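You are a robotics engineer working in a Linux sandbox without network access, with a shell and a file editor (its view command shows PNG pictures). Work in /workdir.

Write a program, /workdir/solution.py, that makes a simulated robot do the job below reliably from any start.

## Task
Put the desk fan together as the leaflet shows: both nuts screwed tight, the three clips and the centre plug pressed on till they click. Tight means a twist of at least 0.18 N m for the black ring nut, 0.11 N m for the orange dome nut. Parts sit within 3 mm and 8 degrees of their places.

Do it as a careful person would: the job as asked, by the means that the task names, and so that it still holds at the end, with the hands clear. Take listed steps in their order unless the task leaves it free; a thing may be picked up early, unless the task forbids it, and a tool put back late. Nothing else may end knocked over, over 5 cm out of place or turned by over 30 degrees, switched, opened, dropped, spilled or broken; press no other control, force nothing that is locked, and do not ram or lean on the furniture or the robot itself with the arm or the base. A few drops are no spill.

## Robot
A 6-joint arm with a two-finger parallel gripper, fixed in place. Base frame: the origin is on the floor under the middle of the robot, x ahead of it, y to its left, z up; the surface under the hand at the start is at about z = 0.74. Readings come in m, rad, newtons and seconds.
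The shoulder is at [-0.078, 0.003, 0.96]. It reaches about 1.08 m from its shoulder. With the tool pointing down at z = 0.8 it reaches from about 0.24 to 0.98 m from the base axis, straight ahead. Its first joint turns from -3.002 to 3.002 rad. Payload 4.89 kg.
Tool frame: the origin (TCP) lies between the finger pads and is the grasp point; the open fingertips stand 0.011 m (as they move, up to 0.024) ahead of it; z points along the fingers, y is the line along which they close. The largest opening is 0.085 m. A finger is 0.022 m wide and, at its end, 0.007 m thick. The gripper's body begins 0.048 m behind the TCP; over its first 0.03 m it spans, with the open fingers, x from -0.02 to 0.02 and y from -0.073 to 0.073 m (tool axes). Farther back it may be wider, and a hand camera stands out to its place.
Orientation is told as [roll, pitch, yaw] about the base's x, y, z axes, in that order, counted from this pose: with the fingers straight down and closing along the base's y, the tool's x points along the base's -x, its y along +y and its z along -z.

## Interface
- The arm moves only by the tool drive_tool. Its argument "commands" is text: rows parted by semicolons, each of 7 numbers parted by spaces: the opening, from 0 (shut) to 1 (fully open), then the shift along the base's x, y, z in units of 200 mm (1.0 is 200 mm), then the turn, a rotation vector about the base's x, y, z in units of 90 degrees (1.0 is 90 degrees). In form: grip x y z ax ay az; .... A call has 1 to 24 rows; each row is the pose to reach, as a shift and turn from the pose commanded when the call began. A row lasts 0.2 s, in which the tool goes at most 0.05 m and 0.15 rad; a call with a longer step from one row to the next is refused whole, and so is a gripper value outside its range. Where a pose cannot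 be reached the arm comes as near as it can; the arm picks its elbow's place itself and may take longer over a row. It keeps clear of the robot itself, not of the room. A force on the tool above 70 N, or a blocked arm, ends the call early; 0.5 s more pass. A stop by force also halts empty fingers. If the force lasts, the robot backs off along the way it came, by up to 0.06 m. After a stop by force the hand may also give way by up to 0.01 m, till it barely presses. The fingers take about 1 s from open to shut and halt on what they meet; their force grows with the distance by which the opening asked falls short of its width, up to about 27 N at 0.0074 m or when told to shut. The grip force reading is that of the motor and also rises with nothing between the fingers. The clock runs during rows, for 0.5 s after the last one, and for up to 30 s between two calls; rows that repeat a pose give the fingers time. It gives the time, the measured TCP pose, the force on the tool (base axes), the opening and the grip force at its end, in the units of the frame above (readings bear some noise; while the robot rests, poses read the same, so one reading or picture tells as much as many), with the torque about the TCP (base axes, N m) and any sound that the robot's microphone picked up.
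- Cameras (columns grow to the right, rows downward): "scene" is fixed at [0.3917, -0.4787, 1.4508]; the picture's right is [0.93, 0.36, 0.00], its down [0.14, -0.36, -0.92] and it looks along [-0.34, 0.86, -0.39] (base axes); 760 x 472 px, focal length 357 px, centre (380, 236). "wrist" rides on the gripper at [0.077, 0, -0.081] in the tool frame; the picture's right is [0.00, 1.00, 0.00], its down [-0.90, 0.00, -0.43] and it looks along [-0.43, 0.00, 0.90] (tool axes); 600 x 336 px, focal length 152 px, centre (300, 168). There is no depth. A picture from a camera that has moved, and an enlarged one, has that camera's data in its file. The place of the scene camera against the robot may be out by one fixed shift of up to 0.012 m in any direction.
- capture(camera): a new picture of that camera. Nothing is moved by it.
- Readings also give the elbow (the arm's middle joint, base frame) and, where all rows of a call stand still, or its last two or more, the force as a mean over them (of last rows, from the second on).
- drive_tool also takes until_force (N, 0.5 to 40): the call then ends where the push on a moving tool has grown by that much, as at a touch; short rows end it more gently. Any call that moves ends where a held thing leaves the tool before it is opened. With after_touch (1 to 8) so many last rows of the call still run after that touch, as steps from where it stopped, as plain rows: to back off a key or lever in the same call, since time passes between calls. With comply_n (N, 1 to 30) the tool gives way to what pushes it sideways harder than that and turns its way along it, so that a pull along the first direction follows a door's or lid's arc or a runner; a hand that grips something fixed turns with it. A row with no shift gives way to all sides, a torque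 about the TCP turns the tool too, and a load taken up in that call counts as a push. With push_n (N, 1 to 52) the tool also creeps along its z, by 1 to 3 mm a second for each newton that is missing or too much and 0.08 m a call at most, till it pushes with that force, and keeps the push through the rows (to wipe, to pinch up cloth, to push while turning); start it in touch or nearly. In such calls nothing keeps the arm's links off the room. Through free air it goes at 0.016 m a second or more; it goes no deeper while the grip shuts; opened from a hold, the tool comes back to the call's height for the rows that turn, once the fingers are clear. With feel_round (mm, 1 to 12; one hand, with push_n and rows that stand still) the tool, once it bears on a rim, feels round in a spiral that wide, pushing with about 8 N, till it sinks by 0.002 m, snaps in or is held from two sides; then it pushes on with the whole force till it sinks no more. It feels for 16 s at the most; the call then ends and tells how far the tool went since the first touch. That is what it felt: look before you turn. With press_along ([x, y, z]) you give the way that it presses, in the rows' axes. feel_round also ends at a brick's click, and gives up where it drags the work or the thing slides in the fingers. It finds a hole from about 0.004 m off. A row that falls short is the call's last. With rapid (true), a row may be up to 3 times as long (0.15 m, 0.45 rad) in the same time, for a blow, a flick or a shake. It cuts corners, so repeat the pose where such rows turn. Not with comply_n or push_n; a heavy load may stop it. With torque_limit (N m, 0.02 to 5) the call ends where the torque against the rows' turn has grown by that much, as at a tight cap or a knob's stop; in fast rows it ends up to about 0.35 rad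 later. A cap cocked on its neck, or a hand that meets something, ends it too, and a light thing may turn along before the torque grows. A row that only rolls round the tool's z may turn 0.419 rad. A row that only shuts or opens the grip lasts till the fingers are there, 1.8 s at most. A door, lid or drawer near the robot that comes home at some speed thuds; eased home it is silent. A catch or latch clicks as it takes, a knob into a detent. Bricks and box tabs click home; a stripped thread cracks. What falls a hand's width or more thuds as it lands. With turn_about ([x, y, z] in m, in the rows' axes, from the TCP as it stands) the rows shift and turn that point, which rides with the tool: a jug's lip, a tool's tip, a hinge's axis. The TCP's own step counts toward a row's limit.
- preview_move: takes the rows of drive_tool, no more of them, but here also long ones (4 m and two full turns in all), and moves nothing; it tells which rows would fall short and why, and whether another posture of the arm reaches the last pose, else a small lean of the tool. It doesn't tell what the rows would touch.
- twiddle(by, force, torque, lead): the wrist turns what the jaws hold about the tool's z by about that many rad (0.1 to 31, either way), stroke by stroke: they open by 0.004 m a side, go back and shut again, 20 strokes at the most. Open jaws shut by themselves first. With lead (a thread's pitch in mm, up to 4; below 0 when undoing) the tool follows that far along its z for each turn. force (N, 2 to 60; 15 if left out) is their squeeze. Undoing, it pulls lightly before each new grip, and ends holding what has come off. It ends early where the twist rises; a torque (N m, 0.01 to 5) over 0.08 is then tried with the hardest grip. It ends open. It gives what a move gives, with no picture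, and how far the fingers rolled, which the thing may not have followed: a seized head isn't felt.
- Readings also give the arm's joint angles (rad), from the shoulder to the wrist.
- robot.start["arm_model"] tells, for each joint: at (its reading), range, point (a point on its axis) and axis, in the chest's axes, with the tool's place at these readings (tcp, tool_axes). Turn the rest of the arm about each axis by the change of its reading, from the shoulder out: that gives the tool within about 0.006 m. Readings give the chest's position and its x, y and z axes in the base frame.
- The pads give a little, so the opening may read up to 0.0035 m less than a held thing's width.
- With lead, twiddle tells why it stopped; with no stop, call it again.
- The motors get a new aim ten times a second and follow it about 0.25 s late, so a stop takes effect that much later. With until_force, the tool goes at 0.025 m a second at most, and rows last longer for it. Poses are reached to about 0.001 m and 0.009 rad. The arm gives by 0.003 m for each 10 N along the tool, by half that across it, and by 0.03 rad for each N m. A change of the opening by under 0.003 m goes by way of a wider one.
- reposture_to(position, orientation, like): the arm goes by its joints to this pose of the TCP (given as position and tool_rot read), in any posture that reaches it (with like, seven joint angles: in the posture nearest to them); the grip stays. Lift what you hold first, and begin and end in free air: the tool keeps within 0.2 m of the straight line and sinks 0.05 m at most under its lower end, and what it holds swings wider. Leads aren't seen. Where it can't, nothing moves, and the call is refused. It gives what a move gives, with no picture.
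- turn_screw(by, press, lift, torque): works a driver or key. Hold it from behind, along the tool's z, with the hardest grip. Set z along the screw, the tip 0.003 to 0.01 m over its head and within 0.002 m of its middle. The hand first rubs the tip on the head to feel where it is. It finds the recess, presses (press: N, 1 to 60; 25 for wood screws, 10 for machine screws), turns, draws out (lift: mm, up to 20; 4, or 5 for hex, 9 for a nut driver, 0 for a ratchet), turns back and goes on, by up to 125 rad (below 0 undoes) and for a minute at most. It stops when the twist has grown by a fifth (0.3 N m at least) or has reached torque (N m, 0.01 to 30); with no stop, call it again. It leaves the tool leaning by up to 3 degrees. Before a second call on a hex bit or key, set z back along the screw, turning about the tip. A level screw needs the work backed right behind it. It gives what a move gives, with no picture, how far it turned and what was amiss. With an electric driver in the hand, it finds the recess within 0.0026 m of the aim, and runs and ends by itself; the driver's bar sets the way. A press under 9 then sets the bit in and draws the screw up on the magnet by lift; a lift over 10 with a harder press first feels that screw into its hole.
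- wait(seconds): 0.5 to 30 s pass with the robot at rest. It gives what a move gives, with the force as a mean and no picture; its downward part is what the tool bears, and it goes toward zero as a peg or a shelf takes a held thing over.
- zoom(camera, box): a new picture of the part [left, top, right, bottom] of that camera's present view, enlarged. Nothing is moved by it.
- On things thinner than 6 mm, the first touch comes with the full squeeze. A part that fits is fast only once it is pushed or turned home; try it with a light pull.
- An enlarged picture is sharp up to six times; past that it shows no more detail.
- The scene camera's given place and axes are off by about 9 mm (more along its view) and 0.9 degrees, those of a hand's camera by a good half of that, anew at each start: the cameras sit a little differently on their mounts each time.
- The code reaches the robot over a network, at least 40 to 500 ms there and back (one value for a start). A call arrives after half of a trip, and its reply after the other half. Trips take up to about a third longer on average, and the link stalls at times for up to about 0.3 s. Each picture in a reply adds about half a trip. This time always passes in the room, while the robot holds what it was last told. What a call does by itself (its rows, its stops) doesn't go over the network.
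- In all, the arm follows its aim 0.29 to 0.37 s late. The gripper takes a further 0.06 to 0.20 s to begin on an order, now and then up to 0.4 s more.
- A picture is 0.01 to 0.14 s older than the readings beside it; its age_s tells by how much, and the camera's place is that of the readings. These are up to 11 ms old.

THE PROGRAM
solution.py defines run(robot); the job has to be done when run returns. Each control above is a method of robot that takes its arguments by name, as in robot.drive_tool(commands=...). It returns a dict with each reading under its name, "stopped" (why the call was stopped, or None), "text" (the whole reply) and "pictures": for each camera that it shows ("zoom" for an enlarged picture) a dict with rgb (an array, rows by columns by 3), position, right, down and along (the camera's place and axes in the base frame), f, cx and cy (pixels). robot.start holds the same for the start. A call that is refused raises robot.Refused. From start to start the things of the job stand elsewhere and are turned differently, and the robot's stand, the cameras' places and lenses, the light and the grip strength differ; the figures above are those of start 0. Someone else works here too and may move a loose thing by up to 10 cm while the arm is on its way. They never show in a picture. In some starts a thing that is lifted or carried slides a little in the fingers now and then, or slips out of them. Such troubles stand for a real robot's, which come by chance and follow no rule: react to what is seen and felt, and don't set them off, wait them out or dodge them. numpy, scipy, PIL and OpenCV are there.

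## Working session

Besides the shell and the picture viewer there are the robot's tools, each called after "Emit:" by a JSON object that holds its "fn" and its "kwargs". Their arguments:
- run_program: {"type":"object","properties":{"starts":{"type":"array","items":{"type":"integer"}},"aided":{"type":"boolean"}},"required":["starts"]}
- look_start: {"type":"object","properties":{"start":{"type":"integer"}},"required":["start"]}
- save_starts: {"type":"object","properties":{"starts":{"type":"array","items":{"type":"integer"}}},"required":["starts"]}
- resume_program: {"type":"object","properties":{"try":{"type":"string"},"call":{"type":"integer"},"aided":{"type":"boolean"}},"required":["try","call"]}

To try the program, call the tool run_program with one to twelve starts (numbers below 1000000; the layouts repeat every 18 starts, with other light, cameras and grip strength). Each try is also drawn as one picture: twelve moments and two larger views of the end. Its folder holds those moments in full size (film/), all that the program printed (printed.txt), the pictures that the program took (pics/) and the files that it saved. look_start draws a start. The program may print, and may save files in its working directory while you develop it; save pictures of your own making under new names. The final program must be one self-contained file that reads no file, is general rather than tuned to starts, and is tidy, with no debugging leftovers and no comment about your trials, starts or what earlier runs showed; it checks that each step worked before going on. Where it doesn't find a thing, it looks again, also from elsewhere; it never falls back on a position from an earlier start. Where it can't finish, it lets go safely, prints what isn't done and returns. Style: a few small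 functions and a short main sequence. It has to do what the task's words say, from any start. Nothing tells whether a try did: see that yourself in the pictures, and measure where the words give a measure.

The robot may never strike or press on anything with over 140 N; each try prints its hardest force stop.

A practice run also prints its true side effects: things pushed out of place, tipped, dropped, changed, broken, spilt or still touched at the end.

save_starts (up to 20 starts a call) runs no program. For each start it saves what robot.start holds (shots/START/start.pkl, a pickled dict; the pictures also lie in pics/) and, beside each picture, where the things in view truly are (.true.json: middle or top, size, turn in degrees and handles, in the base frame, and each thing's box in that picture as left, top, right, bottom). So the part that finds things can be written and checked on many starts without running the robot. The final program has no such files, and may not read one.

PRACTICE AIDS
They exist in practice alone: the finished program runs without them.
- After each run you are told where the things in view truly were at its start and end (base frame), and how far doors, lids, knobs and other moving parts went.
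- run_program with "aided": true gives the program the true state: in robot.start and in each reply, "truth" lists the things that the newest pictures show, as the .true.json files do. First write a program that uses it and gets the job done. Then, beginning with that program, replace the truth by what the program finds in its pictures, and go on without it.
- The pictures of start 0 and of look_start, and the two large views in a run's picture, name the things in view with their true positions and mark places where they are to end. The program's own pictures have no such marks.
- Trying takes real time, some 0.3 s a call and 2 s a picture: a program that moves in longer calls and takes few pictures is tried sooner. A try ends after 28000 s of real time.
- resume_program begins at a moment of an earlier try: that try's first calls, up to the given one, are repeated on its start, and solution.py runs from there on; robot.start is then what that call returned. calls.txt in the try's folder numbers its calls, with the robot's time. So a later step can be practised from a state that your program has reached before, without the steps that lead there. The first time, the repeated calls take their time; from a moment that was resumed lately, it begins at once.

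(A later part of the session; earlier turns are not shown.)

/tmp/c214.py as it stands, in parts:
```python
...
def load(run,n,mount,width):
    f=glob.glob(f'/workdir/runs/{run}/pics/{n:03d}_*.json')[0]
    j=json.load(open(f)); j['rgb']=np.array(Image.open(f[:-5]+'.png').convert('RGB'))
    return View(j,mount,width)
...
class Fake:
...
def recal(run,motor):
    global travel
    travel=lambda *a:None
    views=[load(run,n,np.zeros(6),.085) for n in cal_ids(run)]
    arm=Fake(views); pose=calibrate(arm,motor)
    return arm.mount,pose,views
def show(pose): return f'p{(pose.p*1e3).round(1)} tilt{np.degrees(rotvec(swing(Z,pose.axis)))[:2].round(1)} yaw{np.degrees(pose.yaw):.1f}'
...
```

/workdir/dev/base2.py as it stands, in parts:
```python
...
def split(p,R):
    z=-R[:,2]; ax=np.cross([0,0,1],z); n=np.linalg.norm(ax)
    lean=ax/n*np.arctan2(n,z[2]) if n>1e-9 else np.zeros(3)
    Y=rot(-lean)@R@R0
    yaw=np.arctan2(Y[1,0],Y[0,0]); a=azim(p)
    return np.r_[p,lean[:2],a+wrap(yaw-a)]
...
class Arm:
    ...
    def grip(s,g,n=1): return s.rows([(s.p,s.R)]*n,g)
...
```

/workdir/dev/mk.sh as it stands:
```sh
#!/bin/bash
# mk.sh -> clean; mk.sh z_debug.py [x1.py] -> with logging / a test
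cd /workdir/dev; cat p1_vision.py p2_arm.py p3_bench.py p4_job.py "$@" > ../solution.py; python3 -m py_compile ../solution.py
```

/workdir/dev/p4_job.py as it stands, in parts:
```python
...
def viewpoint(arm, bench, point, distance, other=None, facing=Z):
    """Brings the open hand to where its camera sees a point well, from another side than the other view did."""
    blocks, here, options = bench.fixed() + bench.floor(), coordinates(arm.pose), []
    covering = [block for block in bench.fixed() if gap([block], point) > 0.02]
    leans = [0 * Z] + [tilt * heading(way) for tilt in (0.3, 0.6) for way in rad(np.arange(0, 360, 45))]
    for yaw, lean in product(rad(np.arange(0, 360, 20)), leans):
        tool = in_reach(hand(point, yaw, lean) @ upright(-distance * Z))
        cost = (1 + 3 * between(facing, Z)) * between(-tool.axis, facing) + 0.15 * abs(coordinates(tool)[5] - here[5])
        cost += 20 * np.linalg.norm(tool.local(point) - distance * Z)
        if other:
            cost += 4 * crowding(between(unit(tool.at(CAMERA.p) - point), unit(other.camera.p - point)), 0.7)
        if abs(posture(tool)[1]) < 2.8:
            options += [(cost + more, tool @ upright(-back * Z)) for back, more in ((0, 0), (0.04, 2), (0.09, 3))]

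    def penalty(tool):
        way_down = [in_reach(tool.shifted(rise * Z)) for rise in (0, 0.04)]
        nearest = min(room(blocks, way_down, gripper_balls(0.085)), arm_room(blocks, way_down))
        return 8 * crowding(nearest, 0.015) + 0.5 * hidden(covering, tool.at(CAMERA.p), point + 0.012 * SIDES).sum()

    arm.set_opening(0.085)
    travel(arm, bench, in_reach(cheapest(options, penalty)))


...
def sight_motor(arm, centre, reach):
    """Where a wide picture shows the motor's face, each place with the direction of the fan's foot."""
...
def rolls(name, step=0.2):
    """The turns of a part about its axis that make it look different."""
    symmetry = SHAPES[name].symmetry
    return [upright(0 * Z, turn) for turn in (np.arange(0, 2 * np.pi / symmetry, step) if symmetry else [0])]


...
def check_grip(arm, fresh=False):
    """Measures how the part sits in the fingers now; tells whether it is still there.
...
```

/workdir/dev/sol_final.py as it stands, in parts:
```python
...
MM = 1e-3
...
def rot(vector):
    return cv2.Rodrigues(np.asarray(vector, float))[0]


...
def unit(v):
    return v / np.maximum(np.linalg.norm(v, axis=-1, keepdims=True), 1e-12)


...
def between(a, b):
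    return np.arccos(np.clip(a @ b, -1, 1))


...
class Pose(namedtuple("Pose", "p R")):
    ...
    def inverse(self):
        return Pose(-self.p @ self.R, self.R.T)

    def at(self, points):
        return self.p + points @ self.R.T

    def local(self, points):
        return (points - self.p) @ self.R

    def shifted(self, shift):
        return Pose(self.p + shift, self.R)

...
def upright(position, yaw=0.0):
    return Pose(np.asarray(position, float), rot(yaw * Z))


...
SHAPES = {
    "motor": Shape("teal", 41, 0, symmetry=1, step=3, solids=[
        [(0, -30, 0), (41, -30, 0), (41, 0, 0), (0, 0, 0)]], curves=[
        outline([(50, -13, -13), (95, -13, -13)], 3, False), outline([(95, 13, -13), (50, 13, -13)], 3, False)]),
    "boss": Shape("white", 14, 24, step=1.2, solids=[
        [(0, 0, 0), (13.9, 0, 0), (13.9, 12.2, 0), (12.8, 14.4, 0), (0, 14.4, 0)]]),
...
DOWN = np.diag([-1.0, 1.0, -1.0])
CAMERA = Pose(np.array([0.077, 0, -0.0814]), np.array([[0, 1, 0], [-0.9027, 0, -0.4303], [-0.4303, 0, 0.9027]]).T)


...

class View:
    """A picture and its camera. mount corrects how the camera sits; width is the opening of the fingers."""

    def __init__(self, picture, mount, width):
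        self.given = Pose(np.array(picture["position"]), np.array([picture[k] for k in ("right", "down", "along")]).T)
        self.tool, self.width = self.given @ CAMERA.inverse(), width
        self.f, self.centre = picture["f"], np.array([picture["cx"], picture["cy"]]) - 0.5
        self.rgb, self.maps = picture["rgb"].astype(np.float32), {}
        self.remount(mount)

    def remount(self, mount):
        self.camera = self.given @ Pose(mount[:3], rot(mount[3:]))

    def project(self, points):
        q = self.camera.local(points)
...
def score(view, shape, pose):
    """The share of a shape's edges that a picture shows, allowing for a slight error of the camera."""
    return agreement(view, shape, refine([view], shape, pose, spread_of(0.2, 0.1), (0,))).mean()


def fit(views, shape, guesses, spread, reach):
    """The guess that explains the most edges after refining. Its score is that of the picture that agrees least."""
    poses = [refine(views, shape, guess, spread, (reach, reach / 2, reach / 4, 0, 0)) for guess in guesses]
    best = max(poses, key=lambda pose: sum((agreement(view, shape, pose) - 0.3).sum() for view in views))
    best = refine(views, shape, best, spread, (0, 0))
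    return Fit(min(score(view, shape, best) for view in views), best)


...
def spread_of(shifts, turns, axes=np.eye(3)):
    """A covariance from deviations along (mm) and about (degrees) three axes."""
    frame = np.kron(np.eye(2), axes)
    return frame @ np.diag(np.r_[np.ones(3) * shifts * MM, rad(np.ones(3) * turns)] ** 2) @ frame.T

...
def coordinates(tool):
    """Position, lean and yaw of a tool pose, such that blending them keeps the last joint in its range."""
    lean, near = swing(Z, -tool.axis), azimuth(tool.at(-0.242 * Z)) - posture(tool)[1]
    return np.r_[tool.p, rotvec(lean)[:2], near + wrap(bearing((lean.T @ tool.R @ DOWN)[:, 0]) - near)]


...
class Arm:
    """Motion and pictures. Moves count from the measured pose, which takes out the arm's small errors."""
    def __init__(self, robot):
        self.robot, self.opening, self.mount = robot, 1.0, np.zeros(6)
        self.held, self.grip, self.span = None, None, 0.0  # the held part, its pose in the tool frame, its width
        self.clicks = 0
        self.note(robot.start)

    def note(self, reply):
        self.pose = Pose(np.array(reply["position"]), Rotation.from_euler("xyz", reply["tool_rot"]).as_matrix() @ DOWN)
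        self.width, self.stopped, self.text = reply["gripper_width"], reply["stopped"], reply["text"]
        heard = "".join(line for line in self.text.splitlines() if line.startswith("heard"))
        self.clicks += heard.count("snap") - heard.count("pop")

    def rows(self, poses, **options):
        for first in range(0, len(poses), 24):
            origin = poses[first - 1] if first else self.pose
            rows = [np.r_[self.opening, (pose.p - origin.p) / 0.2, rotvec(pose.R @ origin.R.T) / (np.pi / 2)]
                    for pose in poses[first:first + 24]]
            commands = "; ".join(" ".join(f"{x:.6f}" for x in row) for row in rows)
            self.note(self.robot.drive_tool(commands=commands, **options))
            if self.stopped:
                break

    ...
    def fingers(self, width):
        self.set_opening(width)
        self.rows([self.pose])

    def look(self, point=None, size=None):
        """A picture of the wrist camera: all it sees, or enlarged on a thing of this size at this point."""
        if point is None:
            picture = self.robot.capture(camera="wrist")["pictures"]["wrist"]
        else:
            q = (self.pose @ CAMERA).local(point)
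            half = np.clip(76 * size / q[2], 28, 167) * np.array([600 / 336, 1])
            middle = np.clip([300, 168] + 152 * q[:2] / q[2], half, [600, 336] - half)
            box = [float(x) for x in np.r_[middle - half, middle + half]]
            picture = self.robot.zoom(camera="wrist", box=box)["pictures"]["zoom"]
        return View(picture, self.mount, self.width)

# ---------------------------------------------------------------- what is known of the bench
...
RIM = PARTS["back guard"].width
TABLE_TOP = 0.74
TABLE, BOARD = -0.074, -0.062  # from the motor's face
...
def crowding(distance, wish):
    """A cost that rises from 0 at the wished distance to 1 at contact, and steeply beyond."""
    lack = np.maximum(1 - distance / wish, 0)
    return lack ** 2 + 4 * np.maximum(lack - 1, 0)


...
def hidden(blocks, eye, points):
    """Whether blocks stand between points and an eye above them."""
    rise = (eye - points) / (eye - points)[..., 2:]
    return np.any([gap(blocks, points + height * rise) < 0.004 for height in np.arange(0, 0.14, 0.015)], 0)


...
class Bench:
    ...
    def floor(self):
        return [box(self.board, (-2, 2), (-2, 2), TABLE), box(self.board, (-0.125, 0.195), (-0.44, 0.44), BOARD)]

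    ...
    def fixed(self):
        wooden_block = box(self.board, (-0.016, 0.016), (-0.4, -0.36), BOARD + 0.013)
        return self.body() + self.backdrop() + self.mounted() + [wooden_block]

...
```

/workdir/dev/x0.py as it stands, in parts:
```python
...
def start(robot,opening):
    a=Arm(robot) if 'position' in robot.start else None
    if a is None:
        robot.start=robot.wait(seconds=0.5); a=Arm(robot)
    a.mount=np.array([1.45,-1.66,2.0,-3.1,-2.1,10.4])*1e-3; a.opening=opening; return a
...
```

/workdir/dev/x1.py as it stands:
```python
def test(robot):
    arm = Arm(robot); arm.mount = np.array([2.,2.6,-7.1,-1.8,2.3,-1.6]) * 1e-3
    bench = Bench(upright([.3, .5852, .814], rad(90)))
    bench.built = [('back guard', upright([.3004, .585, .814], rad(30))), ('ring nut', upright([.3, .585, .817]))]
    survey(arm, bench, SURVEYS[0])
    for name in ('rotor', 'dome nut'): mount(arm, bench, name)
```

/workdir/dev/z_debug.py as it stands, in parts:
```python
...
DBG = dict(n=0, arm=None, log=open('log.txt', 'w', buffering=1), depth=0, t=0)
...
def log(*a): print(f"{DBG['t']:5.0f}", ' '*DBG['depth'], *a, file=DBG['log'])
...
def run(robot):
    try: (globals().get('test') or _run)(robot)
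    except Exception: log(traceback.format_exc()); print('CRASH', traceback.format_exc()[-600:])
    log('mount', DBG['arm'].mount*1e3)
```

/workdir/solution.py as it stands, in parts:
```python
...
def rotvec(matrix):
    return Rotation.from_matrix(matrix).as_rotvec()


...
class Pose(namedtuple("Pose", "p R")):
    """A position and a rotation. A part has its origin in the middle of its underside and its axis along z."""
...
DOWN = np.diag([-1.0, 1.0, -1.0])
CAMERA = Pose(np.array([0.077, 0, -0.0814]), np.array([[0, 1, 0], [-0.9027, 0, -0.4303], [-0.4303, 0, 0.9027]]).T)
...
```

```bash
cd /workdir && cat > /tmp/c214b.py <<'E'
__name__='x'
exec(open('/tmp/c214.py').read())
run='032_start214'
z=np.zeros(6)
v2,v5,v6=(load(run,n,z,.085) for n in (2,5,6))
s=next(sight_motor(Fake([v2]),np.r_[v2.tool.p[:2],TABLE_TOP-TABLE],0.6)); print(show(s))
g=next(sight_motor(Fake([v5]),s.p,0.2)); print(show(g))
f=fit([v6],SHAPES['motor'],[g],spread_of(10,(1,1,5)),.008); print(f.score,show(f.pose))
mount,fan,views=recal(run,upright(f.pose.p,f.pose.yaw))
print(mount*1e3,show(fan),[round(float(score(v,SHAPES['boss'],fan)),2) for v in views],[round(float(score(v,SHAPES['motor'],fan)),2) for v in views])
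for n in (70,78,128,139,150,200,209,216,265,274,280,523,533):
    v=load(run,n,mount,.003)
    home=upright([.35,.586,.814],np.pi/2+np.pi)
    f=fit([v],SHAPES['back guard'],[home.shifted(k*MM*Z) for k in (0,3,6)],spread_of(8,8),.006)
    print(n,'%.2f'%f.score,show(f.pose),'tool z %.1f'%(v.tool.p[2]*1e3), 'over motor %.1f'%(1e3*fan.local(f.pose.p)[2]))
E
python3 /tmp/c214b.py; sed -n 45,75p runs/032_start214/calls.txt | tr '\n' '|'; echo; grep -h "moved" runs/02[5-7]_*/log.txt | awk '{print $NF}' | sort -n | awk '{a[NR]=$1} END{print NR, a[int(NR/2)], a[int(NR*.9)], a[NR]}'; grep -h "mount \[" runs/02[3-7]_*/log.txt | sed 's/.*mount \[//; s/\]//' | awk '{print $3}' | sort -n | tr '\n' ' '
```

```text
p[352.7 713.6 814. ] tilt[0. 0.] yaw-96.0
p[352.7 593.6 814. ] tilt[0. 0.] yaw90.0
0.792558244641526 p[355.2 591.7 798.8] tilt[-0.6 -3.5] yaw89.8
[ -0.99  -1.68 -17.16   2.79  11.61  -5.81] p[349.7 584.9 813.8] tilt[-0.  0.] yaw89.8 [0.58, 0.77, 0.7, 0.6, 0.67, 0.53, 0.75] [0.73, 0.36, 0.42, 0.86, 0.79, 0.72, 0.58]
70 0.73 p[350.1 585.7 815.1] tilt[1.2 1.5] yaw-89.8 tool z 859.0 over motor 1.3
78 0.70 p[350.2 586.7 816. ] tilt[2.1 2.2] yaw-89.9 tool z 858.0 over motor 2.2
128 0.74 p[348.4 586.7 814.7] tilt[0.  1.1] yaw-90.1 tool z 859.7 over motor 0.8
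139 0.72 p[349.1 587.1 815.5] tilt[0.2 2.7] yaw-90.1 tool z 858.0 over motor 1.7
150 0.74 p[348.7 586.5 815.7] tilt[1.  2.6] yaw-90.1 tool z 858.1 over motor 1.8
200 0.74 p[349.3 586.9 814.2] tilt[0.  0.8] yaw-90.2 tool z 859.2 over motor 0.4
209 0.75 p[348.2 586.4 814.9] tilt[0.6 1.1] yaw-90.3 tool z 858.8 over motor 1.0
216 0.77 p[349.3 587.2 815.4] tilt[0.7 2.3] yaw-90.4 tool z 857.7 over motor 1.5
265 0.73 p[349.6 586.7 814.4] tilt[0.5 0.4] yaw-89.9 tool z 859.6 over motor 0.6
274 0.75 p[349.5 586.7 814.7] tilt[0.6 1.1] yaw-90.2 tool z 859.1 over motor 0.9
280 0.74 p[349.9 586.7 816. ] tilt[1. 3.] yaw-90.2 tool z 857.4 over motor 2.2
523 0.76 p[349.5 586.9 814.5] tilt[0.3 0.5] yaw-90.4 tool z 859.5 over motor 0.6
533 0.74 p[350.  586.6 814.8] tilt[0.4 1.1] yaw-90.5 tool z 859.1 over motor 0.9
45 98.5 s drive_tool|46 100.0 s drive_tool|47 100.2 s zoom|48 103.3 s drive_tool|49 104.6 s drive_tool|50 104.8 s zoom|51 107.2 s drive_tool|52 108.3 s drive_tool|53 109.5 s drive_tool|54 112.6 s drive_tool|55 112.8 s zoom|56 116.0 s drive_tool|57 117.5 s drive_tool|58 117.7 s zoom|59 120.0 s drive_tool|60 121.2 s drive_tool|61 124.1 s drive_tool|62 124.3 s zoom|63 127.5 s drive_tool|64 129.0 s drive_tool|65 134.1 s drive_tool|66 136.4 s drive_tool|67 137.9 s drive_tool|68 139.6 s drive_tool|69 142.3 s drive_tool|70 142.5 s capture|71 147.3 s drive_tool|72 147.5 s capture|73 152.3 s drive_tool|74 152.5 s capture|75 156.0 s drive_tool|
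110 1.3 1.5 2.8
-11.3 -9.5 -8.7 -8.3 -7.2 -7.2 -6.6 -6.5 -5.3 -5.1 -4.9 -4.9 -4.6 -4.3 -4. -3.8 -3.2 -2.4 -2.4 -0.9 -0.9 -0.9 -0.8 -0.8 -0.6 -0.3 0.2 0.4 0.5 0.6 0.9 0.9 1. 1.1 1.2 1.8 1.9 2.3 2.5 3.1 3.3 3.7 3.9 4.1 4.3 4.4 5. 5. 5. 5.3 5.7 6. 6.3 6.4 8. 8.9 9.4 9.5 10.5 11. 
```

```bash
cd /workdir && cat > /tmp/c214c.py <<'E'
__name__='x'
exec(open('/tmp/c214.py').read())
run='032_start214'
mount,fan,views=recal(run,upright([.3552,.5917,.7988],np.pi/2))
def chain(ids,start):
    vs=[load(run,n,mount,.003) for n in ids]
    f=fit(vs[:1],SHAPES['back guard'],[start@r for r in rolls('back guard')],spread_of(8,8),.01)
    a=Fake(vs); a.held='back guard'; a.width=a.span=RIM; a.grip=vs[0].tool.inverse()@f.pose
    for n,v in zip(ids,vs):
        a.pose=v.tool
        ok=check_grip(a,n==ids[0]); p=v.tool@a.grip
        print(n,ok,'%.2f'%score(v,SHAPES['back guard'],p),show(p),'tool z %.1f'%(v.tool.p[2]*1e3),'over motor %.1f'%(1e3*fan.local(p.p)[2]),a.grip.p*1e3)
chain([50,55,60,64,70,73,78],upright([.138,.67,.752]))
chain([120,125,128,131,139,142,150],upright([.08,.66,.752]))
chain([513,517,523,526,533],upright([.08,.66,.752]))
E
python3 /tmp/c214c.py; for r in 027_start159 027_start172 027_start147; do awk '/> mount back guard/{f=1} /> mount ring/{f=0} f' runs/$r/log.txt | awk '/> insert/{g=1} /> let_go/{g=0} g' | cut -c1-150; done
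```

```text
50 True 0.83 p[135.7 669.3 751.8] tilt[ 0.8 -1.2] yaw50.3 tool z 798.6 over motor -62.0 [ 2.08 82.15 46.94]
55 True 0.74 p[352.5 587.5 880.6] tilt[-0.8  0.7] yaw29.9 tool z 927.3 over motor 66.8 [ 2.07 82.   47.55]
60 True 0.76 p[350.7 585.3 825.2] tilt[-0.3  1.3] yaw30.2 tool z 871.2 over motor 11.3 [ 2.84 82.25 46.7 ]
64 True 0.71 p[350.4 586.7 831.7] tilt[-1.3  0.3] yaw29.5 tool z 878.8 over motor 17.9 [ 2.28 81.88 47.72]
70 True 0.70 p[350.1 585.5 815.2] tilt[1.1 1.6] yaw30.2 tool z 859.0 over motor 1.3 [ 2.74 82.66 45.41]
73 True 0.75 p[351.9 586.9 828.9] tilt[-1.3 -1.3] yaw29.4 tool z 877.8 over motor 15.1 [ 2.43 81.86 47.76]
The back guard shifted in the fingers.
78 True 0.73 p[350.3 586.7 816.1] tilt[2.3 2.2] yaw30.0 tool z 858.0 over motor 2.3 [ 2.86 83.36 43.25]
120 True 0.65 p[ 82.3 671.9 751.8] tilt[0.6 1.1] yaw118.6 tool z 798.2 over motor -62.0 [ 2.76 82.13 46.8 ]
125 True 0.61 p[349.3 586.1 881.8] tilt[0.9 0.9] yaw114.9 tool z 927.5 over motor 68.0 [ 2.57 81.91 46.98]
128 True 0.62 p[348.5 586.7 814.8] tilt[-0.   1.6] yaw115.4 tool z 859.7 over motor 0.9 [ 2.68 82.22 46.45]
131 True 0.62 p[349.4 586.4 833. ] tilt[-0.9  1.4] yaw118.2 tool z 878.8 over motor 19.1 [ 2.73 81.91 47.37]
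139 True 0.60 p[349.1 587.  815.4] tilt[0.2 2.9] yaw119.0 tool z 858.0 over motor 1.6 [ 2.93 82.74 45.28]
142 True 0.67 p[350.2 586.5 827.9] tilt[-0.8 -2.1] yaw118.8 tool z 877.0 over motor 14.1 [ 2.67 82.07 47.61]
The back guard shifted in the fingers.
150 True 0.60 p[348.8 586.5 815.8] tilt[1.2 2.7] yaw123.6 tool z 858.1 over motor 1.9 [ 2.88 82.93 44.43]
513 True 0.80 p[ 82.6 672.5 751.9] tilt[0. 0.] yaw31.5 tool z 797.8 over motor -61.9 [ 1.46 82.16 45.95]
517 True 0.78 p[349.2 586.3 879. ] tilt[0. 0.] yaw30.1 tool z 926.2 over motor 65.1 [ 1.3  82.13 46.83]
523 True 0.75 p[349.5 586.9 814.4] tilt[0. 0.] yaw29.7 tool z 859.5 over motor 0.6 [ 1.29 82.53 45.19]
526 True 0.73 p[349.9 588.2 831.2] tilt[0. 0.] yaw29.9 tool z 877.8 over motor 17.3 [ 1.35 82.08 46.74]
533 True 0.78 p[350.1 586.7 814.9] tilt[0. 0.] yaw29.6 tool z 859.1 over motor 1.0 [ 1.27 82.8  44.32]
  134    > insert
  138     > check_grip
  138      fit back guard [26] 0.75 p[ 624.7 -415.5  884.9] tilt[-0.5  0.6] yaw15.0  0.7s
  138     < check_grip True w 0.0027 [-0.2 82.  51. ] skew -0.3
  149     ! p[ 554.2 -454.7  876. ] lean[ 0. -1.] yaw-60 w 0.0027 stopped in row 5: the force on the tool changed by as much as was asked; the command
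  149     > check_grip
  149      fit back guard [27] 0.73 p[ 627.1 -413.3  827.5] tilt[ 0.9 -1. ] yaw15.0  0.8s
  149     < check_grip True w 0.0027 [-0.1 82.3 50. ] skew -0.4
  154     > check_grip
  154      fit back guard [28] 0.75 p[ 626.5 -413.2  835.5] tilt[-0.7  1.1] yaw14.8  0.7s
  154     < check_grip True w 0.0027 [-0.3 82.  50.8] skew -0.3
  164     > check_grip
  164      fit back guard [29] 0.75 p[ 626.6 -413.7  815.1] tilt[ 0.6 -2. ] yaw14.9  0.7s
  164     < check_grip True w 0.0027 [-0.1 82.7 49.2] skew -0.3
  164    < insert True
  255    > insert
  258     > check_grip
  258      fit back guard [44] 0.83 p[402.1 584.5 884.3] tilt[-0.5 -0.5] yaw29.8  0.7s
  258     < check_grip True w 0.0027 [ 0.2 82.  55. ] skew -0.2
  270     > check_grip
  270      fit back guard [45] 0.75 p[401.  585.2 815.2] tilt[1.7 0.9] yaw29.8  0.8s
  270     < check_grip True w 0.0027 [ 0.3 83.1 51.9] skew -0.1
  270    < insert True
  148    > insert
  152     > check_grip
  152      fit back guard [26] 0.80 p[624.6 271.9 884.1] tilt[0. 0.] yaw-15.2  0.7s
  152     < check_grip True w 0.0028 [-0.5 82.2 52.1] skew 0.1
  160     > check_grip
  160      fit back guard [27] 0.76 p[626.3 271.7 814.6] tilt[ 0.4 -0.1] yaw-15.5  0.7s
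  160     < check_grip True w 0.0028 [-0.3 82.8 50.4] skew 0.1
  160    < insert True
```

Emit:
{"fn": "save_starts", "kwargs": {"starts": [214,213,198,196]}}

```text
shots/214: start.pkl, pics/000_scene.true.json, pics/000_wrist.true.json
shots/213: start.pkl, pics/000_scene.true.json, pics/000_wrist.true.json
shots/198: start.pkl, pics/000_scene.true.json, pics/000_wrist.true.json
shots/196: start.pkl, pics/000_scene.true.json, pics/000_wrist.true.json
```

```bash
cd /workdir && cat > /tmp/camrel.py <<'E'
import pickle,glob
exec(open('/workdir/solution.py').read())
np.set_printoptions(precision=2,suppress=True,linewidth=200)
for f in sorted(glob.glob('/workdir/shots/*/start.pkl'),key=lambda f:int(f.split('/')[-2])):
    s=pickle.load(open(f,'rb'))
    tool=Pose(np.array(s['position']),Rotation.from_euler('xyz',s['tool_rot']).as_matrix()@DOWN)
    p=s['pictures']['wrist']
    g=Pose(np.array(p['position']),np.array([p[k] for k in('right','down','along')]).T)
    rel=tool.inverse()@g
    print(f.split('/')[-2],rel.p*1e3,np.degrees(rotvec(rel.R@CAMERA.R.T)),p['f'],p['cx'],p['cy'],p['rgb'].shape)
E
python3 /tmp/camrel.py; for r in runs/02[5-7]_*; do echo -n "${r:5} $(grep -c moved $r/log.txt); "; done
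```

```text
0 [ 76.7  -0.2 -81.2] [-0.03  0.06  0.05] 151.6 300.0 168.0 (336, 600, 3)
1 [ 76.34   0.   -81.75] [ 0.01  0.08 -0.06] 151.6 300.0 168.0 (336, 600, 3)
2 [ 76.7   0.3 -81.3] [ 0.04 -0.08 -0.14] 151.6 300.0 168.0 (336, 600, 3)
3 [ 77.1   0.2 -81.4] [0.01 0.05 0.05] 151.6 300.0 168.0 (336, 600, 3)
4 [ 76.9  -0.1 -81.2] [ 0.08 -0.04 -0.09] 151.6 300.0 168.0 (336, 600, 3)
5 [ 76.9  -0.2 -81.3] [ 0.1  -0.02  0.01] 151.6 300.0 168.0 (336, 600, 3)
6 [ 77.4  -0.1 -81.3] [ 0.03  0.01 -0.05] 151.6 300.0 168.0 (336, 600, 3)
7 [ 76.3   0.1 -81.2] [-0.06 -0.02  0.08] 151.6 300.0 168.0 (336, 600, 3)
8 [ 77.   -0.5 -81.4] [ 0.03 -0.11 -0.05] 151.6 300.0 168.0 (336, 600, 3)
9 [ 76.9   0.4 -81.2] [-0.08  0.06  0.03] 151.6 300.0 168.0 (336, 600, 3)
10 [ 77.6  -0.2 -80.9] [0.06 0.01 0.16] 151.6 300.0 168.0 (336, 600, 3)
11 [ 76.9   0.1 -81.2] [-0.05 -0.07  0.06] 151.6 300.0 168.0 (336, 600, 3)
12 [ 76.9  -0.1 -81.6] [ 0.02 -0.04 -0.03] 151.6 300.0 168.0 (336, 600, 3)
13 [ 77.1   0.3 -81.5] [-0.02 -0.03  0.01] 151.6 300.0 168.0 (336, 600, 3)
14 [ 77.   -0.2 -81.4] [-0.05  0.07 -0.07] 151.6 300.0 168.0 (336, 600, 3)
15 [ 77.3   0.1 -81.5] [ 0.07 -0.1  -0.04] 151.6 300.0 168.0 (336, 600, 3)
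16 [ 77.3   0.3 -81.6] [0.09 0.03 0.05] 151.6 300.0 168.0 (336, 600, 3)
17 [ 76.6   0.2 -81.2] [-0.05  0.03  0.1 ] 151.6 300.0 168.0 (336, 600, 3)
196 [ 77.2    0.56 -81.6 ] [0.06 0.01 0.04] 151.6 300.0 168.0 (336, 600, 3)
198 [ 76.7   -0.25 -81.4 ] [ 0.08 -0.04 -0.03] 151.6 300.0 168.0 (336, 600, 3)
213 [ 77.2  -0.1 -81.3] [ 0.11  0.03 -0.02] 151.6 300.0 168.0 (336, 600, 3)
214 [ 75.3  -0.2 -77. ] [ 0.01  0.03 -0.02] 151.6 300.0 168.0 (336, 600, 3)
025_start110 0; 025_start111 0; 025_start112 0; 025_start114 0; 025_start116 0; 025_start117 0; 025_start118 1; 025_start120 97; 025_start123 0; 025_start125 0; 025_start98 1; 025_start99 0; 026_start126 0; 026_start127 1; 026_start128 1; 026_start131 0; 026_start133 0; 026_start135 0; 026_start136 0; 026_start139 1; 026_start140 0; 026_start141 0; 026_start142 3; 026_start99 0; 027_start147 0; 027_start148 0; 027_start150 0; 027_start152 0; 027_start153 0; 027_start155 1; 027_start156 0; 027_start159 0; 027_start161 1; 027_start163 0; 027_start164 1; 027_start172 2; 
```

```bash
cd /workdir && cp dev/p1_vision.py dev/p1_vision_032.py && cp dev/p2_arm.py dev/p2_arm_032.py && cp dev/p4_job.py dev/p4_job_032.py && mv dev/sol_final.py dev/sol_032.py && python3 - <<'E'
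def edit(p,pairs):
    s=open(p).read()
    for a,b in pairs:
        assert s.count(a)==1,(a,s.count(a))
        s=s.replace(a,b)
    open(p,'w').write(s)
edit('dev/p1_vision.py',[
('''CAMERA = Pose(np.array([0.077, 0, -0.0814]), np.array([[0, 1, 0], [-0.9027, 0, -0.4303], [-0.4303, 0, 0.9027]]).T)
''',''),
('''class View:
    """A picture and its camera. mount corrects how the camera sits; width is the opening of the fingers."""

    def __init__(self, picture, mount, width):
        self.given = Pose(np.array(picture["position"]), np.array([picture[k] for k in ("right", "down", "along")]).T)
        self.tool, self.width = self.given @ CAMERA.inverse(), width
''','''def camera_pose(picture):
    return Pose(np.array(picture["position"]), np.array([picture[k] for k in ("right", "down", "along")]).T)


class View:
    """A picture and its camera.

    on_hand is the camera's given pose in the tool frame, and mount corrects it; width is the opening of the fingers.
    """

    def __init__(self, picture, on_hand, mount, width):
        self.given = camera_pose(picture)
        self.tool, self.width = self.given @ on_hand.inverse(), width
''')])
edit('dev/p2_arm.py',[
('''        self.clicks = 0
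        self.note(robot.start)
''','''        self.clicks, self.camera_poses = 0, []
        self.note(robot.start)
        self.note_camera(robot.start["pictures"]["wrist"])
'''),
('''    def rows(self, poses, **options):
''','''    def note_camera(self, picture):
        """Keeps the camera's given pose in the tool frame, as the median over all its pictures."""
        pose = self.pose.inverse() @ camera_pose(picture)
        self.camera_poses.append(np.r_[pose.p, rotvec(pose.R)])
        position, turn = np.split(np.median(self.camera_poses, 0), 2)
        self.camera = Pose(position, rot(turn))

    def rows(self, poses, **options):
'''),
('''            q = (self.pose @ CAMERA).local(point)
            half = np.clip(76 * size / q[2], 28, 167) * np.array([600 / 336, 1])
            middle = np.clip([300, 168] + 152 * q[:2] / q[2], half, [600, 336] - half)
''','''            lens, q = self.robot.start["pictures"]["wrist"], (self.pose @ self.camera).local(point)
            centre = np.array([lens["cx"], lens["cy"]])
            half = np.clip(lens["f"] * size / q[2] / lens["cy"] / 2, 1 / 6, 0.994) * centre
            middle = np.clip(centre + lens["f"] * q[:2] / q[2], half, 2 * centre - half)
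'''),
('''        return View(picture, self.mount, self.width)
''','''        self.note_camera(picture)
        return View(picture, self.camera, self.mount, self.width)
''')])
edit('dev/p4_job.py',[
('''            cost += 4 * crowding(between(unit(tool.at(CAMERA.p) - point), unit(other.camera.p - point)), 0.7)
''','''            cost += 4 * crowding(between(unit(tool.at(eye) - point), unit(other.camera.p - point)), 0.7)
'''),
('''hidden(covering, tool.at(CAMERA.p), point''','''hidden(covering, tool.at(eye), point'''),
('''    blocks, here, options = bench.fixed() + bench.floor(), coordinates(arm.pose), []
''','''    blocks, here, eye, options = bench.fixed() + bench.floor(), coordinates(arm.pose), arm.camera.p, []
''')])
edit('dev/z_debug.py',[
('''    log('mount', DBG['arm'].mount*1e3)''','''    log('mount', DBG['arm'].mount*1e3)
    c = np.array(DBG['arm'].camera_poses)*1e3; log('camera', c[0], np.median(c[:11],0), np.median(c,0), c.std(0))''')])
E
dev/mk.sh; grep -n "CAMERA\b" solution.py; awk 'length>120' solution.py; python3 - <<'E'
import json,glob,collections
print(collections.Counter((j['f'],j['cx'],j['cy']) for j in (json.load(open(f)) for f in glob.glob('/workdir/runs/0[23]*/pics/000_wrist.json'))))
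E
```

```text
Counter({(151.6, 300.0, 168.0): 122})
```

Emit:
{"fn": "save_starts", "kwargs": {"starts": [300,301,302,303,304,305,306,307,308,309,310,311,312,313,314,315,316,317,318,319]}}

```text
shots/300: start.pkl, pics/000_scene.true.json, pics/000_wrist.true.json
shots/301: start.pkl, pics/000_scene.true.json, pics/000_wrist.true.json
shots/302: start.pkl, pics/000_scene.true.json, pics/000_wrist.true.json
shots/303: start.pkl, pics/000_scene.true.json, pics/000_wrist.true.json
shots/304: start.pkl, pics/000_scene.true.json, pics/000_wrist.true.json
shots/305: start.pkl, pics/000_scene.true.json, pics/000_wrist.true.json
shots/306: start.pkl, pics/000_scene.true.json, pics/000_wrist.true.json
shots/307: start.pkl, pics/000_scene.true.json, pics/000_wrist.true.json
shots/308: start.pkl, pics/000_scene.true.json, pics/000_wrist.true.json
shots/309: start.pkl, pics/000_scene.true.json, pics/000_wrist.true.json
shots/310: start.pkl, pics/000_scene.true.json, pics/000_wrist.true.json
shots/311: start.pkl, pics/000_scene.true.json, pics/000_wrist.true.json
shots/312: start.pkl, pics/000_scene.true.json, pics/000_wrist.true.json
shots/313: start.pkl, pics/000_scene.true.json, pics/000_wrist.true.json
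shots/314: start.pkl, pics/000_scene.true.json, pics/000_wrist.true.json
shots/315: start.pkl, pics/000_scene.true.json, pics/000_wrist.true.json
shots/316: start.pkl, pics/000_scene.true.json, pics/000_wrist.true.json
shots/317: start.pkl, pics/000_scene.true.json, pics/000_wrist.true.json
shots/318: start.pkl, pics/000_scene.true.json, pics/000_wrist.true.json
shots/319: start.pkl, pics/000_scene.true.json, pics/000_wrist.true.json
```

Emit:
{"fn": "save_starts", "kwargs": {"starts": [320,321,322,323,324,325,326,327,328,329,330,331,332,333,334,335,336,337,338,339]}}

```text
shots/320: start.pkl, pics/000_scene.true.json, pics/000_wrist.true.json
shots/321: start.pkl, pics/000_scene.true.json, pics/000_wrist.true.json
shots/322: start.pkl, pics/000_scene.true.json, pics/000_wrist.true.json
shots/323: start.pkl, pics/000_scene.true.json, pics/000_wrist.true.json
shots/324: start.pkl, pics/000_scene.true.json, pics/000_wrist.true.json
shots/325: start.pkl, pics/000_scene.true.json, pics/000_wrist.true.json
shots/326: start.pkl, pics/000_scene.true.json, pics/000_wrist.true.json
shots/327: start.pkl, pics/000_scene.true.json, pics/000_wrist.true.json
shots/328: start.pkl, pics/000_scene.true.json, pics/000_wrist.true.json
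shots/329: start.pkl, pics/000_scene.true.json, pics/000_wrist.true.json
shots/330: start.pkl, pics/000_scene.true.json, pics/000_wrist.true.json
shots/331: start.pkl, pics/000_scene.true.json, pics/000_wrist.true.json
shots/332: start.pkl, pics/000_scene.true.json, pics/000_wrist.true.json
shots/333: start.pkl, pics/000_scene.true.json, pics/000_wrist.true.json
shots/334: start.pkl, pics/000_scene.true.json, pics/000_wrist.true.json
shots/335: start.pkl, pics/000_scene.true.json, pics/000_wrist.true.json
shots/336: start.pkl, pics/000_scene.true.json, pics/000_wrist.true.json
shots/337: start.pkl, pics/000_scene.true.json, pics/000_wrist.true.json
shots/338: start.pkl, pics/000_scene.true.json, pics/000_wrist.true.json
shots/339: start.pkl, pics/000_scene.true.json, pics/000_wrist.true.json
```

Emit:
{"fn": "save_starts", "kwargs": {"starts": [340,341,342,343,344,345,346,347,348,349,350,351,352,353,354,355,356,357,358,359]}}

```text
shots/340: start.pkl, pics/000_scene.true.json, pics/000_wrist.true.json
shots/341: start.pkl, pics/000_scene.true.json, pics/000_wrist.true.json
shots/342: start.pkl, pics/000_scene.true.json, pics/000_wrist.true.json
shots/343: start.pkl, pics/000_scene.true.json, pics/000_wrist.true.json
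shots/344: start.pkl, pics/000_scene.true.json, pics/000_wrist.true.json
shots/345: start.pkl, pics/000_scene.true.json, pics/000_wrist.true.json
shots/346: start.pkl, pics/000_scene.true.json, pics/000_wrist.true.json
shots/347: start.pkl, pics/000_scene.true.json, pics/000_wrist.true.json
shots/348: start.pkl, pics/000_scene.true.json, pics/000_wrist.true.json
shots/349: start.pkl, pics/000_scene.true.json, pics/000_wrist.true.json
shots/350: start.pkl, pics/000_scene.true.json, pics/000_wrist.true.json
shots/351: start.pkl, pics/000_scene.true.json, pics/000_wrist.true.json
shots/352: start.pkl, pics/000_scene.true.json, pics/000_wrist.true.json
shots/353: start.pkl, pics/000_scene.true.json, pics/000_wrist.true.json
shots/354: start.pkl, pics/000_scene.true.json, pics/000_wrist.true.json
shots/355: start.pkl, pics/000_scene.true.json, pics/000_wrist.true.json
shots/356: start.pkl, pics/000_scene.true.json, pics/000_wrist.true.json
shots/357: start.pkl, pics/000_scene.true.json, pics/000_wrist.true.json
shots/358: start.pkl, pics/000_scene.true.json, pics/000_wrist.true.json
shots/359: start.pkl, pics/000_scene.true.json, pics/000_wrist.true.json
```

Emit:
{"fn": "save_starts", "kwargs": {"starts": [360,361,362,363,364,365,366,367,368,369,370,371,372,373,374,375,376,377,378,379]}}

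```text
shots/360: start.pkl, pics/000_scene.true.json, pics/000_wrist.true.json
shots/361: start.pkl, pics/000_scene.true.json, pics/000_wrist.true.json
shots/362: start.pkl, pics/000_scene.true.json, pics/000_wrist.true.json
shots/363: start.pkl, pics/000_scene.true.json, pics/000_wrist.true.json
shots/364: start.pkl, pics/000_scene.true.json, pics/000_wrist.true.json
shots/365: start.pkl, pics/000_scene.true.json, pics/000_wrist.true.json
shots/366: start.pkl, pics/000_scene.true.json, pics/000_wrist.true.json
shots/367: start.pkl, pics/000_scene.true.json, pics/000_wrist.true.json
shots/368: start.pkl, pics/000_scene.true.json, pics/000_wrist.true.json
shots/369: start.pkl, pics/000_scene.true.json, pics/000_wrist.true.json
shots/370: start.pkl, pics/000_scene.true.json, pics/000_wrist.true.json
shots/371: start.pkl, pics/000_scene.true.json, pics/000_wrist.true.json
shots/372: start.pkl, pics/000_scene.true.json, pics/000_wrist.true.json
shots/373: start.pkl, pics/000_scene.true.json, pics/000_wrist.true.json
shots/374: start.pkl, pics/000_scene.true.json, pics/000_wrist.true.json
shots/375: start.pkl, pics/000_scene.true.json, pics/000_wrist.true.json
shots/376: start.pkl, pics/000_scene.true.json, pics/000_wrist.true.json
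shots/377: start.pkl, pics/000_scene.true.json, pics/000_wrist.true.json
shots/378: start.pkl, pics/000_scene.true.json, pics/000_wrist.true.json
shots/379: start.pkl, pics/000_scene.true.json, pics/000_wrist.true.json
```

```bash
cd /workdir && sed -i 's#/workdir/solution.py#/workdir/dev/sol_032.py#' /tmp/camrel.py /tmp/c214.py && python3 /tmp/camrel.py | python3 -c "
import sys,re,numpy as np
rows=[]
for l in sys.stdin:
    v=[float(x) for x in re.findall(r'-?\d+\.?\d*',l)]
    rows.append(v[:10])
a=np.array(rows); d=a[:,1:4]-[77,0,-81.4]
print(len(a),'median',np.median(a[:,1:7],0),'std',a[:,1:7].std(0).round(2), set(a[:,7]))
for r,x in zip(a,d):
    if np.linalg.norm(x)>1.0 or np.abs(r[4:7]).max()>.3: print(int(r[0]),x.round(1),r[4:7])
"
```

```text
102 median [ 7.69e+01  0.00e+00 -8.14e+01  1.00e-02 -5.00e-03 -5.00e-03] std [0.32 0.24 0.5  0.06 0.05 0.06] {np.float64(151.6)}
214 [-1.7 -0.2  4.4] [ 0.01  0.03 -0.02]
351 [-0.7 -0.2  1.6] [-0.03  0.02 -0.01]
369 [-0.3 -0.3  1.1] [-0.03  0.04  0.06]
```

```bash
cd /workdir && dev/mk.sh z_debug.py
```

```text
(no output)
```

Emit:
{"fn": "run_program", "kwargs": {"starts": [214,351,369,120,198,301]}}

```text
start 214: the program ran to its end; ended at 868 s after 410 calls; force stops 0; side effects: none; picture: runs/038_start214/film.png
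truly, at the start (base frame, m): back guard middle [0.138, 0.662, 0.779], turned 20.0 degrees; blue rotor middle [-0.082, 0.592, 0.765], turned 21.0 degrees; front guard middle [0.563, 0.662, 0.774], turned -15.0 degrees; black ring nut middle [0.214, 0.496, 0.759], turned 66.0 degrees; orange dome nut middle [0.765, 0.508, 0.76], turned -148.0 degrees; teal stud clip middle [0.598, 0.452, 0.748], turned -108.0 degrees; teal stud clip middle [0.418, 0.425, 0.748], turned 148.0 degrees; teal stud clip middle [0.747, 0.556, 0.76], turned -50.0 degrees; teal centre plug middle [0.66, 0.427, 0.751], turned 106.0 degrees; fan body middle [0.35, 0.635, 0.812], turned 0.0 degrees; fan kit board middle [0.35, 0.62, 0.772], turned 0.0 degrees
truly, at the end (base frame, m): back guard middle [0.348, 0.575, 0.841], turned 0.0 degrees; blue rotor middle [0.351, 0.587, 0.851], turned -15.0 degrees; front guard middle [0.348, 0.575, 0.876], turned 0.0 degrees; black ring nut middle [0.348, 0.584, 0.824], turned 56.0 degrees; teal stud clip middle [0.265, 0.633, 0.866], turned 134.0 degrees; teal stud clip middle [0.348, 0.488, 0.866], turned -161.0 degrees; teal stud clip middle [0.432, 0.632, 0.866], turned 67.0 degrees; teal centre plug middle [0.348, 0.584, 0.899], turned 61.0 degrees; fan body middle [0.348, 0.634, 0.812], turned 0.0 degrees; fan kit board middle [0.35, 0.62, 0.772], turned 0.0 degrees; fan leaflet middle [0.35, 0.897, 0.873], turned 0.0 degrees
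The dome nut shifted in the fingers.
The fan is put together.

start 351: the program ran to its end; ended at 876 s after 431 calls; force stops 0; side effects: none; picture: runs/038_start351/film.png
truly, at the start (base frame, m): back guard middle [0.238, 0.612, 0.779], turned 20.0 degrees; blue rotor middle [0.023, 0.426, 0.765], turned 12.0 degrees; front guard middle [0.689, 0.599, 0.774], turned 102.0 degrees; black ring nut middle [0.245, 0.44, 0.759], turned 43.0 degrees; orange dome nut middle [0.531, 0.705, 0.76], turned -166.0 degrees; teal stud clip middle [0.861, 0.583, 0.76], turned 168.0 degrees; teal stud clip middle [0.465, 0.443, 0.76], turned 106.0 degrees; teal stud clip middle [0.53, 0.517, 0.76], turned 152.0 degrees; teal centre plug middle [0.623, 0.416, 0.763], turned 142.0 degrees; fan body middle [0.45, 0.585, 0.812], turned 0.0 degrees; fan kit board middle [0.45, 0.57, 0.772], turned 0.0 degrees
truly, at the end (base frame, m): back guard middle [0.45, 0.526, 0.841], turned -1.0 degrees; blue rotor middle [0.453, 0.538, 0.851], turned -29.0 degrees; front guard middle [0.457, 0.54, 0.876], turned 119.0 degrees; black ring nut middle [0.45, 0.535, 0.824], turned 38.0 degrees; teal stud clip middle [0.367, 0.585, 0.866], turned 167.0 degrees; teal stud clip middle [0.534, 0.582, 0.866], turned -73.0 degrees; teal stud clip middle [0.448, 0.439, 0.866], turned 163.0 degrees; teal centre plug middle [0.45, 0.536, 0.899], turned 153.0 degrees; fan body middle [0.451, 0.585, 0.812], turned -1.0 degrees; fan kit board middle [0.45, 0.57, 0.772], turned 0.0 degrees; fan leaflet middle [0.45, 0.847, 0.873], turned 0.0 degrees
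The fan is put together.

start 369: the program ran to its end; ended at 960 s after 422 calls; force stops 0; side effects: none; picture: runs/038_start369/film.png
truly, at the start (base frame, m): back guard middle [0.238, 0.612, 0.779], turned 20.0 degrees; blue rotor middle [0.023, 0.426, 0.765], turned 12.0 degrees; front guard middle [0.69, 0.598, 0.774], turned 102.0 degrees; black ring nut middle [0.245, 0.44, 0.759], turned 43.0 degrees; orange dome nut middle [0.531, 0.705, 0.76], turned -166.0 degrees; teal stud clip middle [0.861, 0.583, 0.76], turned 168.0 degrees; teal centre plug middle [0.623, 0.416, 0.763], turned 141.0 degrees; fan body middle [0.45, 0.585, 0.812], turned 0.0 degrees; fan kit board middle [0.45, 0.57, 0.772], turned 0.0 degrees; fan leaflet middle [0.45, 0.847, 0.873], turned 0.0 degrees
truly, at the end (base frame, m): back guard middle [0.449, 0.524, 0.841], turned -1.0 degrees; blue rotor middle [0.452, 0.536, 0.851], turned -29.0 degrees; front guard middle [0.457, 0.538, 0.876], turned 119.0 degrees; black ring nut middle [0.449, 0.533, 0.824], turned 24.0 degrees; teal stud clip middle [0.366, 0.583, 0.866], turned 163.0 degrees; teal stud clip middle [0.448, 0.437, 0.866], turned 165.0 degrees; teal stud clip middle [0.533, 0.58, 0.866], turned -27.0 degrees; teal centre plug middle [0.449, 0.533, 0.899], turned 151.0 degrees; fan body middle [0.449, 0.583, 0.812], turned 0.0 degrees; fan kit board middle [0.45, 0.57, 0.772], turned 0.0 degrees; fan leaflet middle [0.45, 0.847, 0.873], turned 0.0 degrees
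The fan is put together.

start 120: the program ran to its end; ended at 844 s after 423 calls; force stops 0; side effects: none; picture: runs/038_start120/film.png
truly, at the start (base frame, m): back guard middle [0.238, 0.612, 0.779], turned 20.0 degrees; blue rotor middle [0.096, 0.494, 0.765], turned 0.0 degrees; front guard middle [0.706, 0.628, 0.774], turned 5.0 degrees; black ring nut middle [0.385, 0.43, 0.759], turned -80.0 degrees; orange dome nut middle [0.481, 0.713, 0.76], turned -157.0 degrees; teal stud clip middle [0.559, 0.427, 0.76], turned 144.0 degrees; teal centre plug middle [0.533, 0.376, 0.751], turned -149.0 degrees
truly, at the end (base frame, m): back guard middle [0.449, 0.524, 0.841], turned -1.0 degrees; blue rotor middle [0.453, 0.536, 0.851], turned -30.0 degrees; front guard middle [0.45, 0.524, 0.876], turned -1.0 degrees; black ring nut middle [0.45, 0.533, 0.824], turned -65.0 degrees; teal stud clip middle [0.448, 0.436, 0.866], turned 42.0 degrees; teal stud clip middle [0.534, 0.579, 0.866], turned -169.0 degrees; teal stud clip middle [0.367, 0.582, 0.866], turned 21.0 degrees; teal centre plug middle [0.45, 0.533, 0.9], turned -156.0 degrees; fan body middle [0.451, 0.583, 0.812], turned -1.0 degrees; fan kit board middle [0.45, 0.57, 0.772], turned 0.0 degrees; fan leaflet middle [0.45, 0.847, 0.873], turned 0.0 degrees
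The fan is put together.

start 198: the program ran to its end; ended at 846 s after 420 calls; force stops 0; side effects: none; picture: runs/038_start198/film.png
truly, at the start (base frame, m): back guard middle [0.038, 0.662, 0.779], turned 20.0 degrees; blue rotor middle [-0.176, 0.542, 0.765], turned -165.0 degrees; front guard middle [0.475, 0.646, 0.774], turned 91.0 degrees; black ring nut middle [0.167, 0.483, 0.759], turned -120.0 degrees; orange dome nut middle [0.497, 0.417, 0.748], turned 96.0 degrees; teal stud clip middle [0.637, 0.654, 0.76], turned -120.0 degrees; teal stud clip middle [0.355, 0.644, 0.76], turned 105.0 degrees; teal stud clip middle [0.632, 0.492, 0.76], turned -63.0 degrees; teal centre plug middle [0.52, 0.493, 0.763], turned -108.0 degrees
truly, at the end (base frame, m): back guard middle [0.25, 0.574, 0.841], turned -2.0 degrees; blue rotor middle [0.247, 0.58, 0.851], turned 153.0 degrees; front guard middle [0.258, 0.588, 0.876], turned 118.0 degrees; black ring nut middle [0.25, 0.583, 0.824], turned -117.0 degrees; teal stud clip middle [0.335, 0.629, 0.866], turned 48.0 degrees; teal stud clip middle [0.168, 0.634, 0.866], turned 36.0 degrees; teal stud clip middle [0.247, 0.487, 0.866], turned -3.0 degrees; teal centre plug middle [0.25, 0.583, 0.899], turned -86.0 degrees; fan body middle [0.251, 0.633, 0.812], turned -1.0 degrees; fan kit board middle [0.25, 0.62, 0.772], turned 0.0 degrees; fan leaflet middle [0.25, 0.897, 0.873], turned 0.0 degrees
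The fan is put together.

start 301: the program ran to its end; ended at 710 s after 367 calls; force stops 0; side effects: none; picture: runs/038_start301/film.png
truly, at the start (base frame, m): back guard middle [0.138, 0.612, 0.779], turned 20.0 degrees; blue rotor middle [0.183, 0.374, 0.757], turned 98.0 degrees; front guard middle [0.563, 0.612, 0.774], turned -15.0 degrees; black ring nut middle [-0.026, 0.394, 0.754], turned 92.0 degrees; orange dome nut middle [0.292, 0.39, 0.748], turned -29.0 degrees; teal stud clip middle [0.783, 0.443, 0.76], turned -33.0 degrees; teal stud clip middle [0.409, 0.423, 0.76], turned 159.0 degrees; teal stud clip middle [0.524, 0.366, 0.748], turned -115.0 degrees; teal centre plug middle [0.724, 0.574, 0.763], turned -26.0 degrees; fan body middle [0.35, 0.585, 0.812], turned 0.0 degrees; fan kit board middle [0.35, 0.57, 0.772], turned 0.0 degrees
truly, at the end (base frame, m): back guard middle [0.35, 0.526, 0.841], turned -1.0 degrees; blue rotor middle [0.346, 0.536, 0.851], turned 93.0 degrees; front guard middle [0.35, 0.526, 0.876], turned -1.0 degrees; black ring nut middle [0.35, 0.535, 0.824], turned 34.0 degrees; teal stud clip middle [0.267, 0.585, 0.866], turned -122.0 degrees; teal stud clip middle [0.434, 0.581, 0.866], turned -99.0 degrees; teal stud clip middle [0.348, 0.438, 0.866], turned -50.0 degrees; teal centre plug middle [0.35, 0.535, 0.9], turned -92.0 degrees; fan body middle [0.351, 0.585, 0.812], turned -1.0 degrees; fan kit board middle [0.35, 0.57, 0.772], turned 0.0 degrees; fan leaflet middle [0.35, 0.847, 0.873], turned 0.0 degrees
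The ring nut shifted in the fingers.
The clip slipped out of the fingers.
The fan is put together.
```

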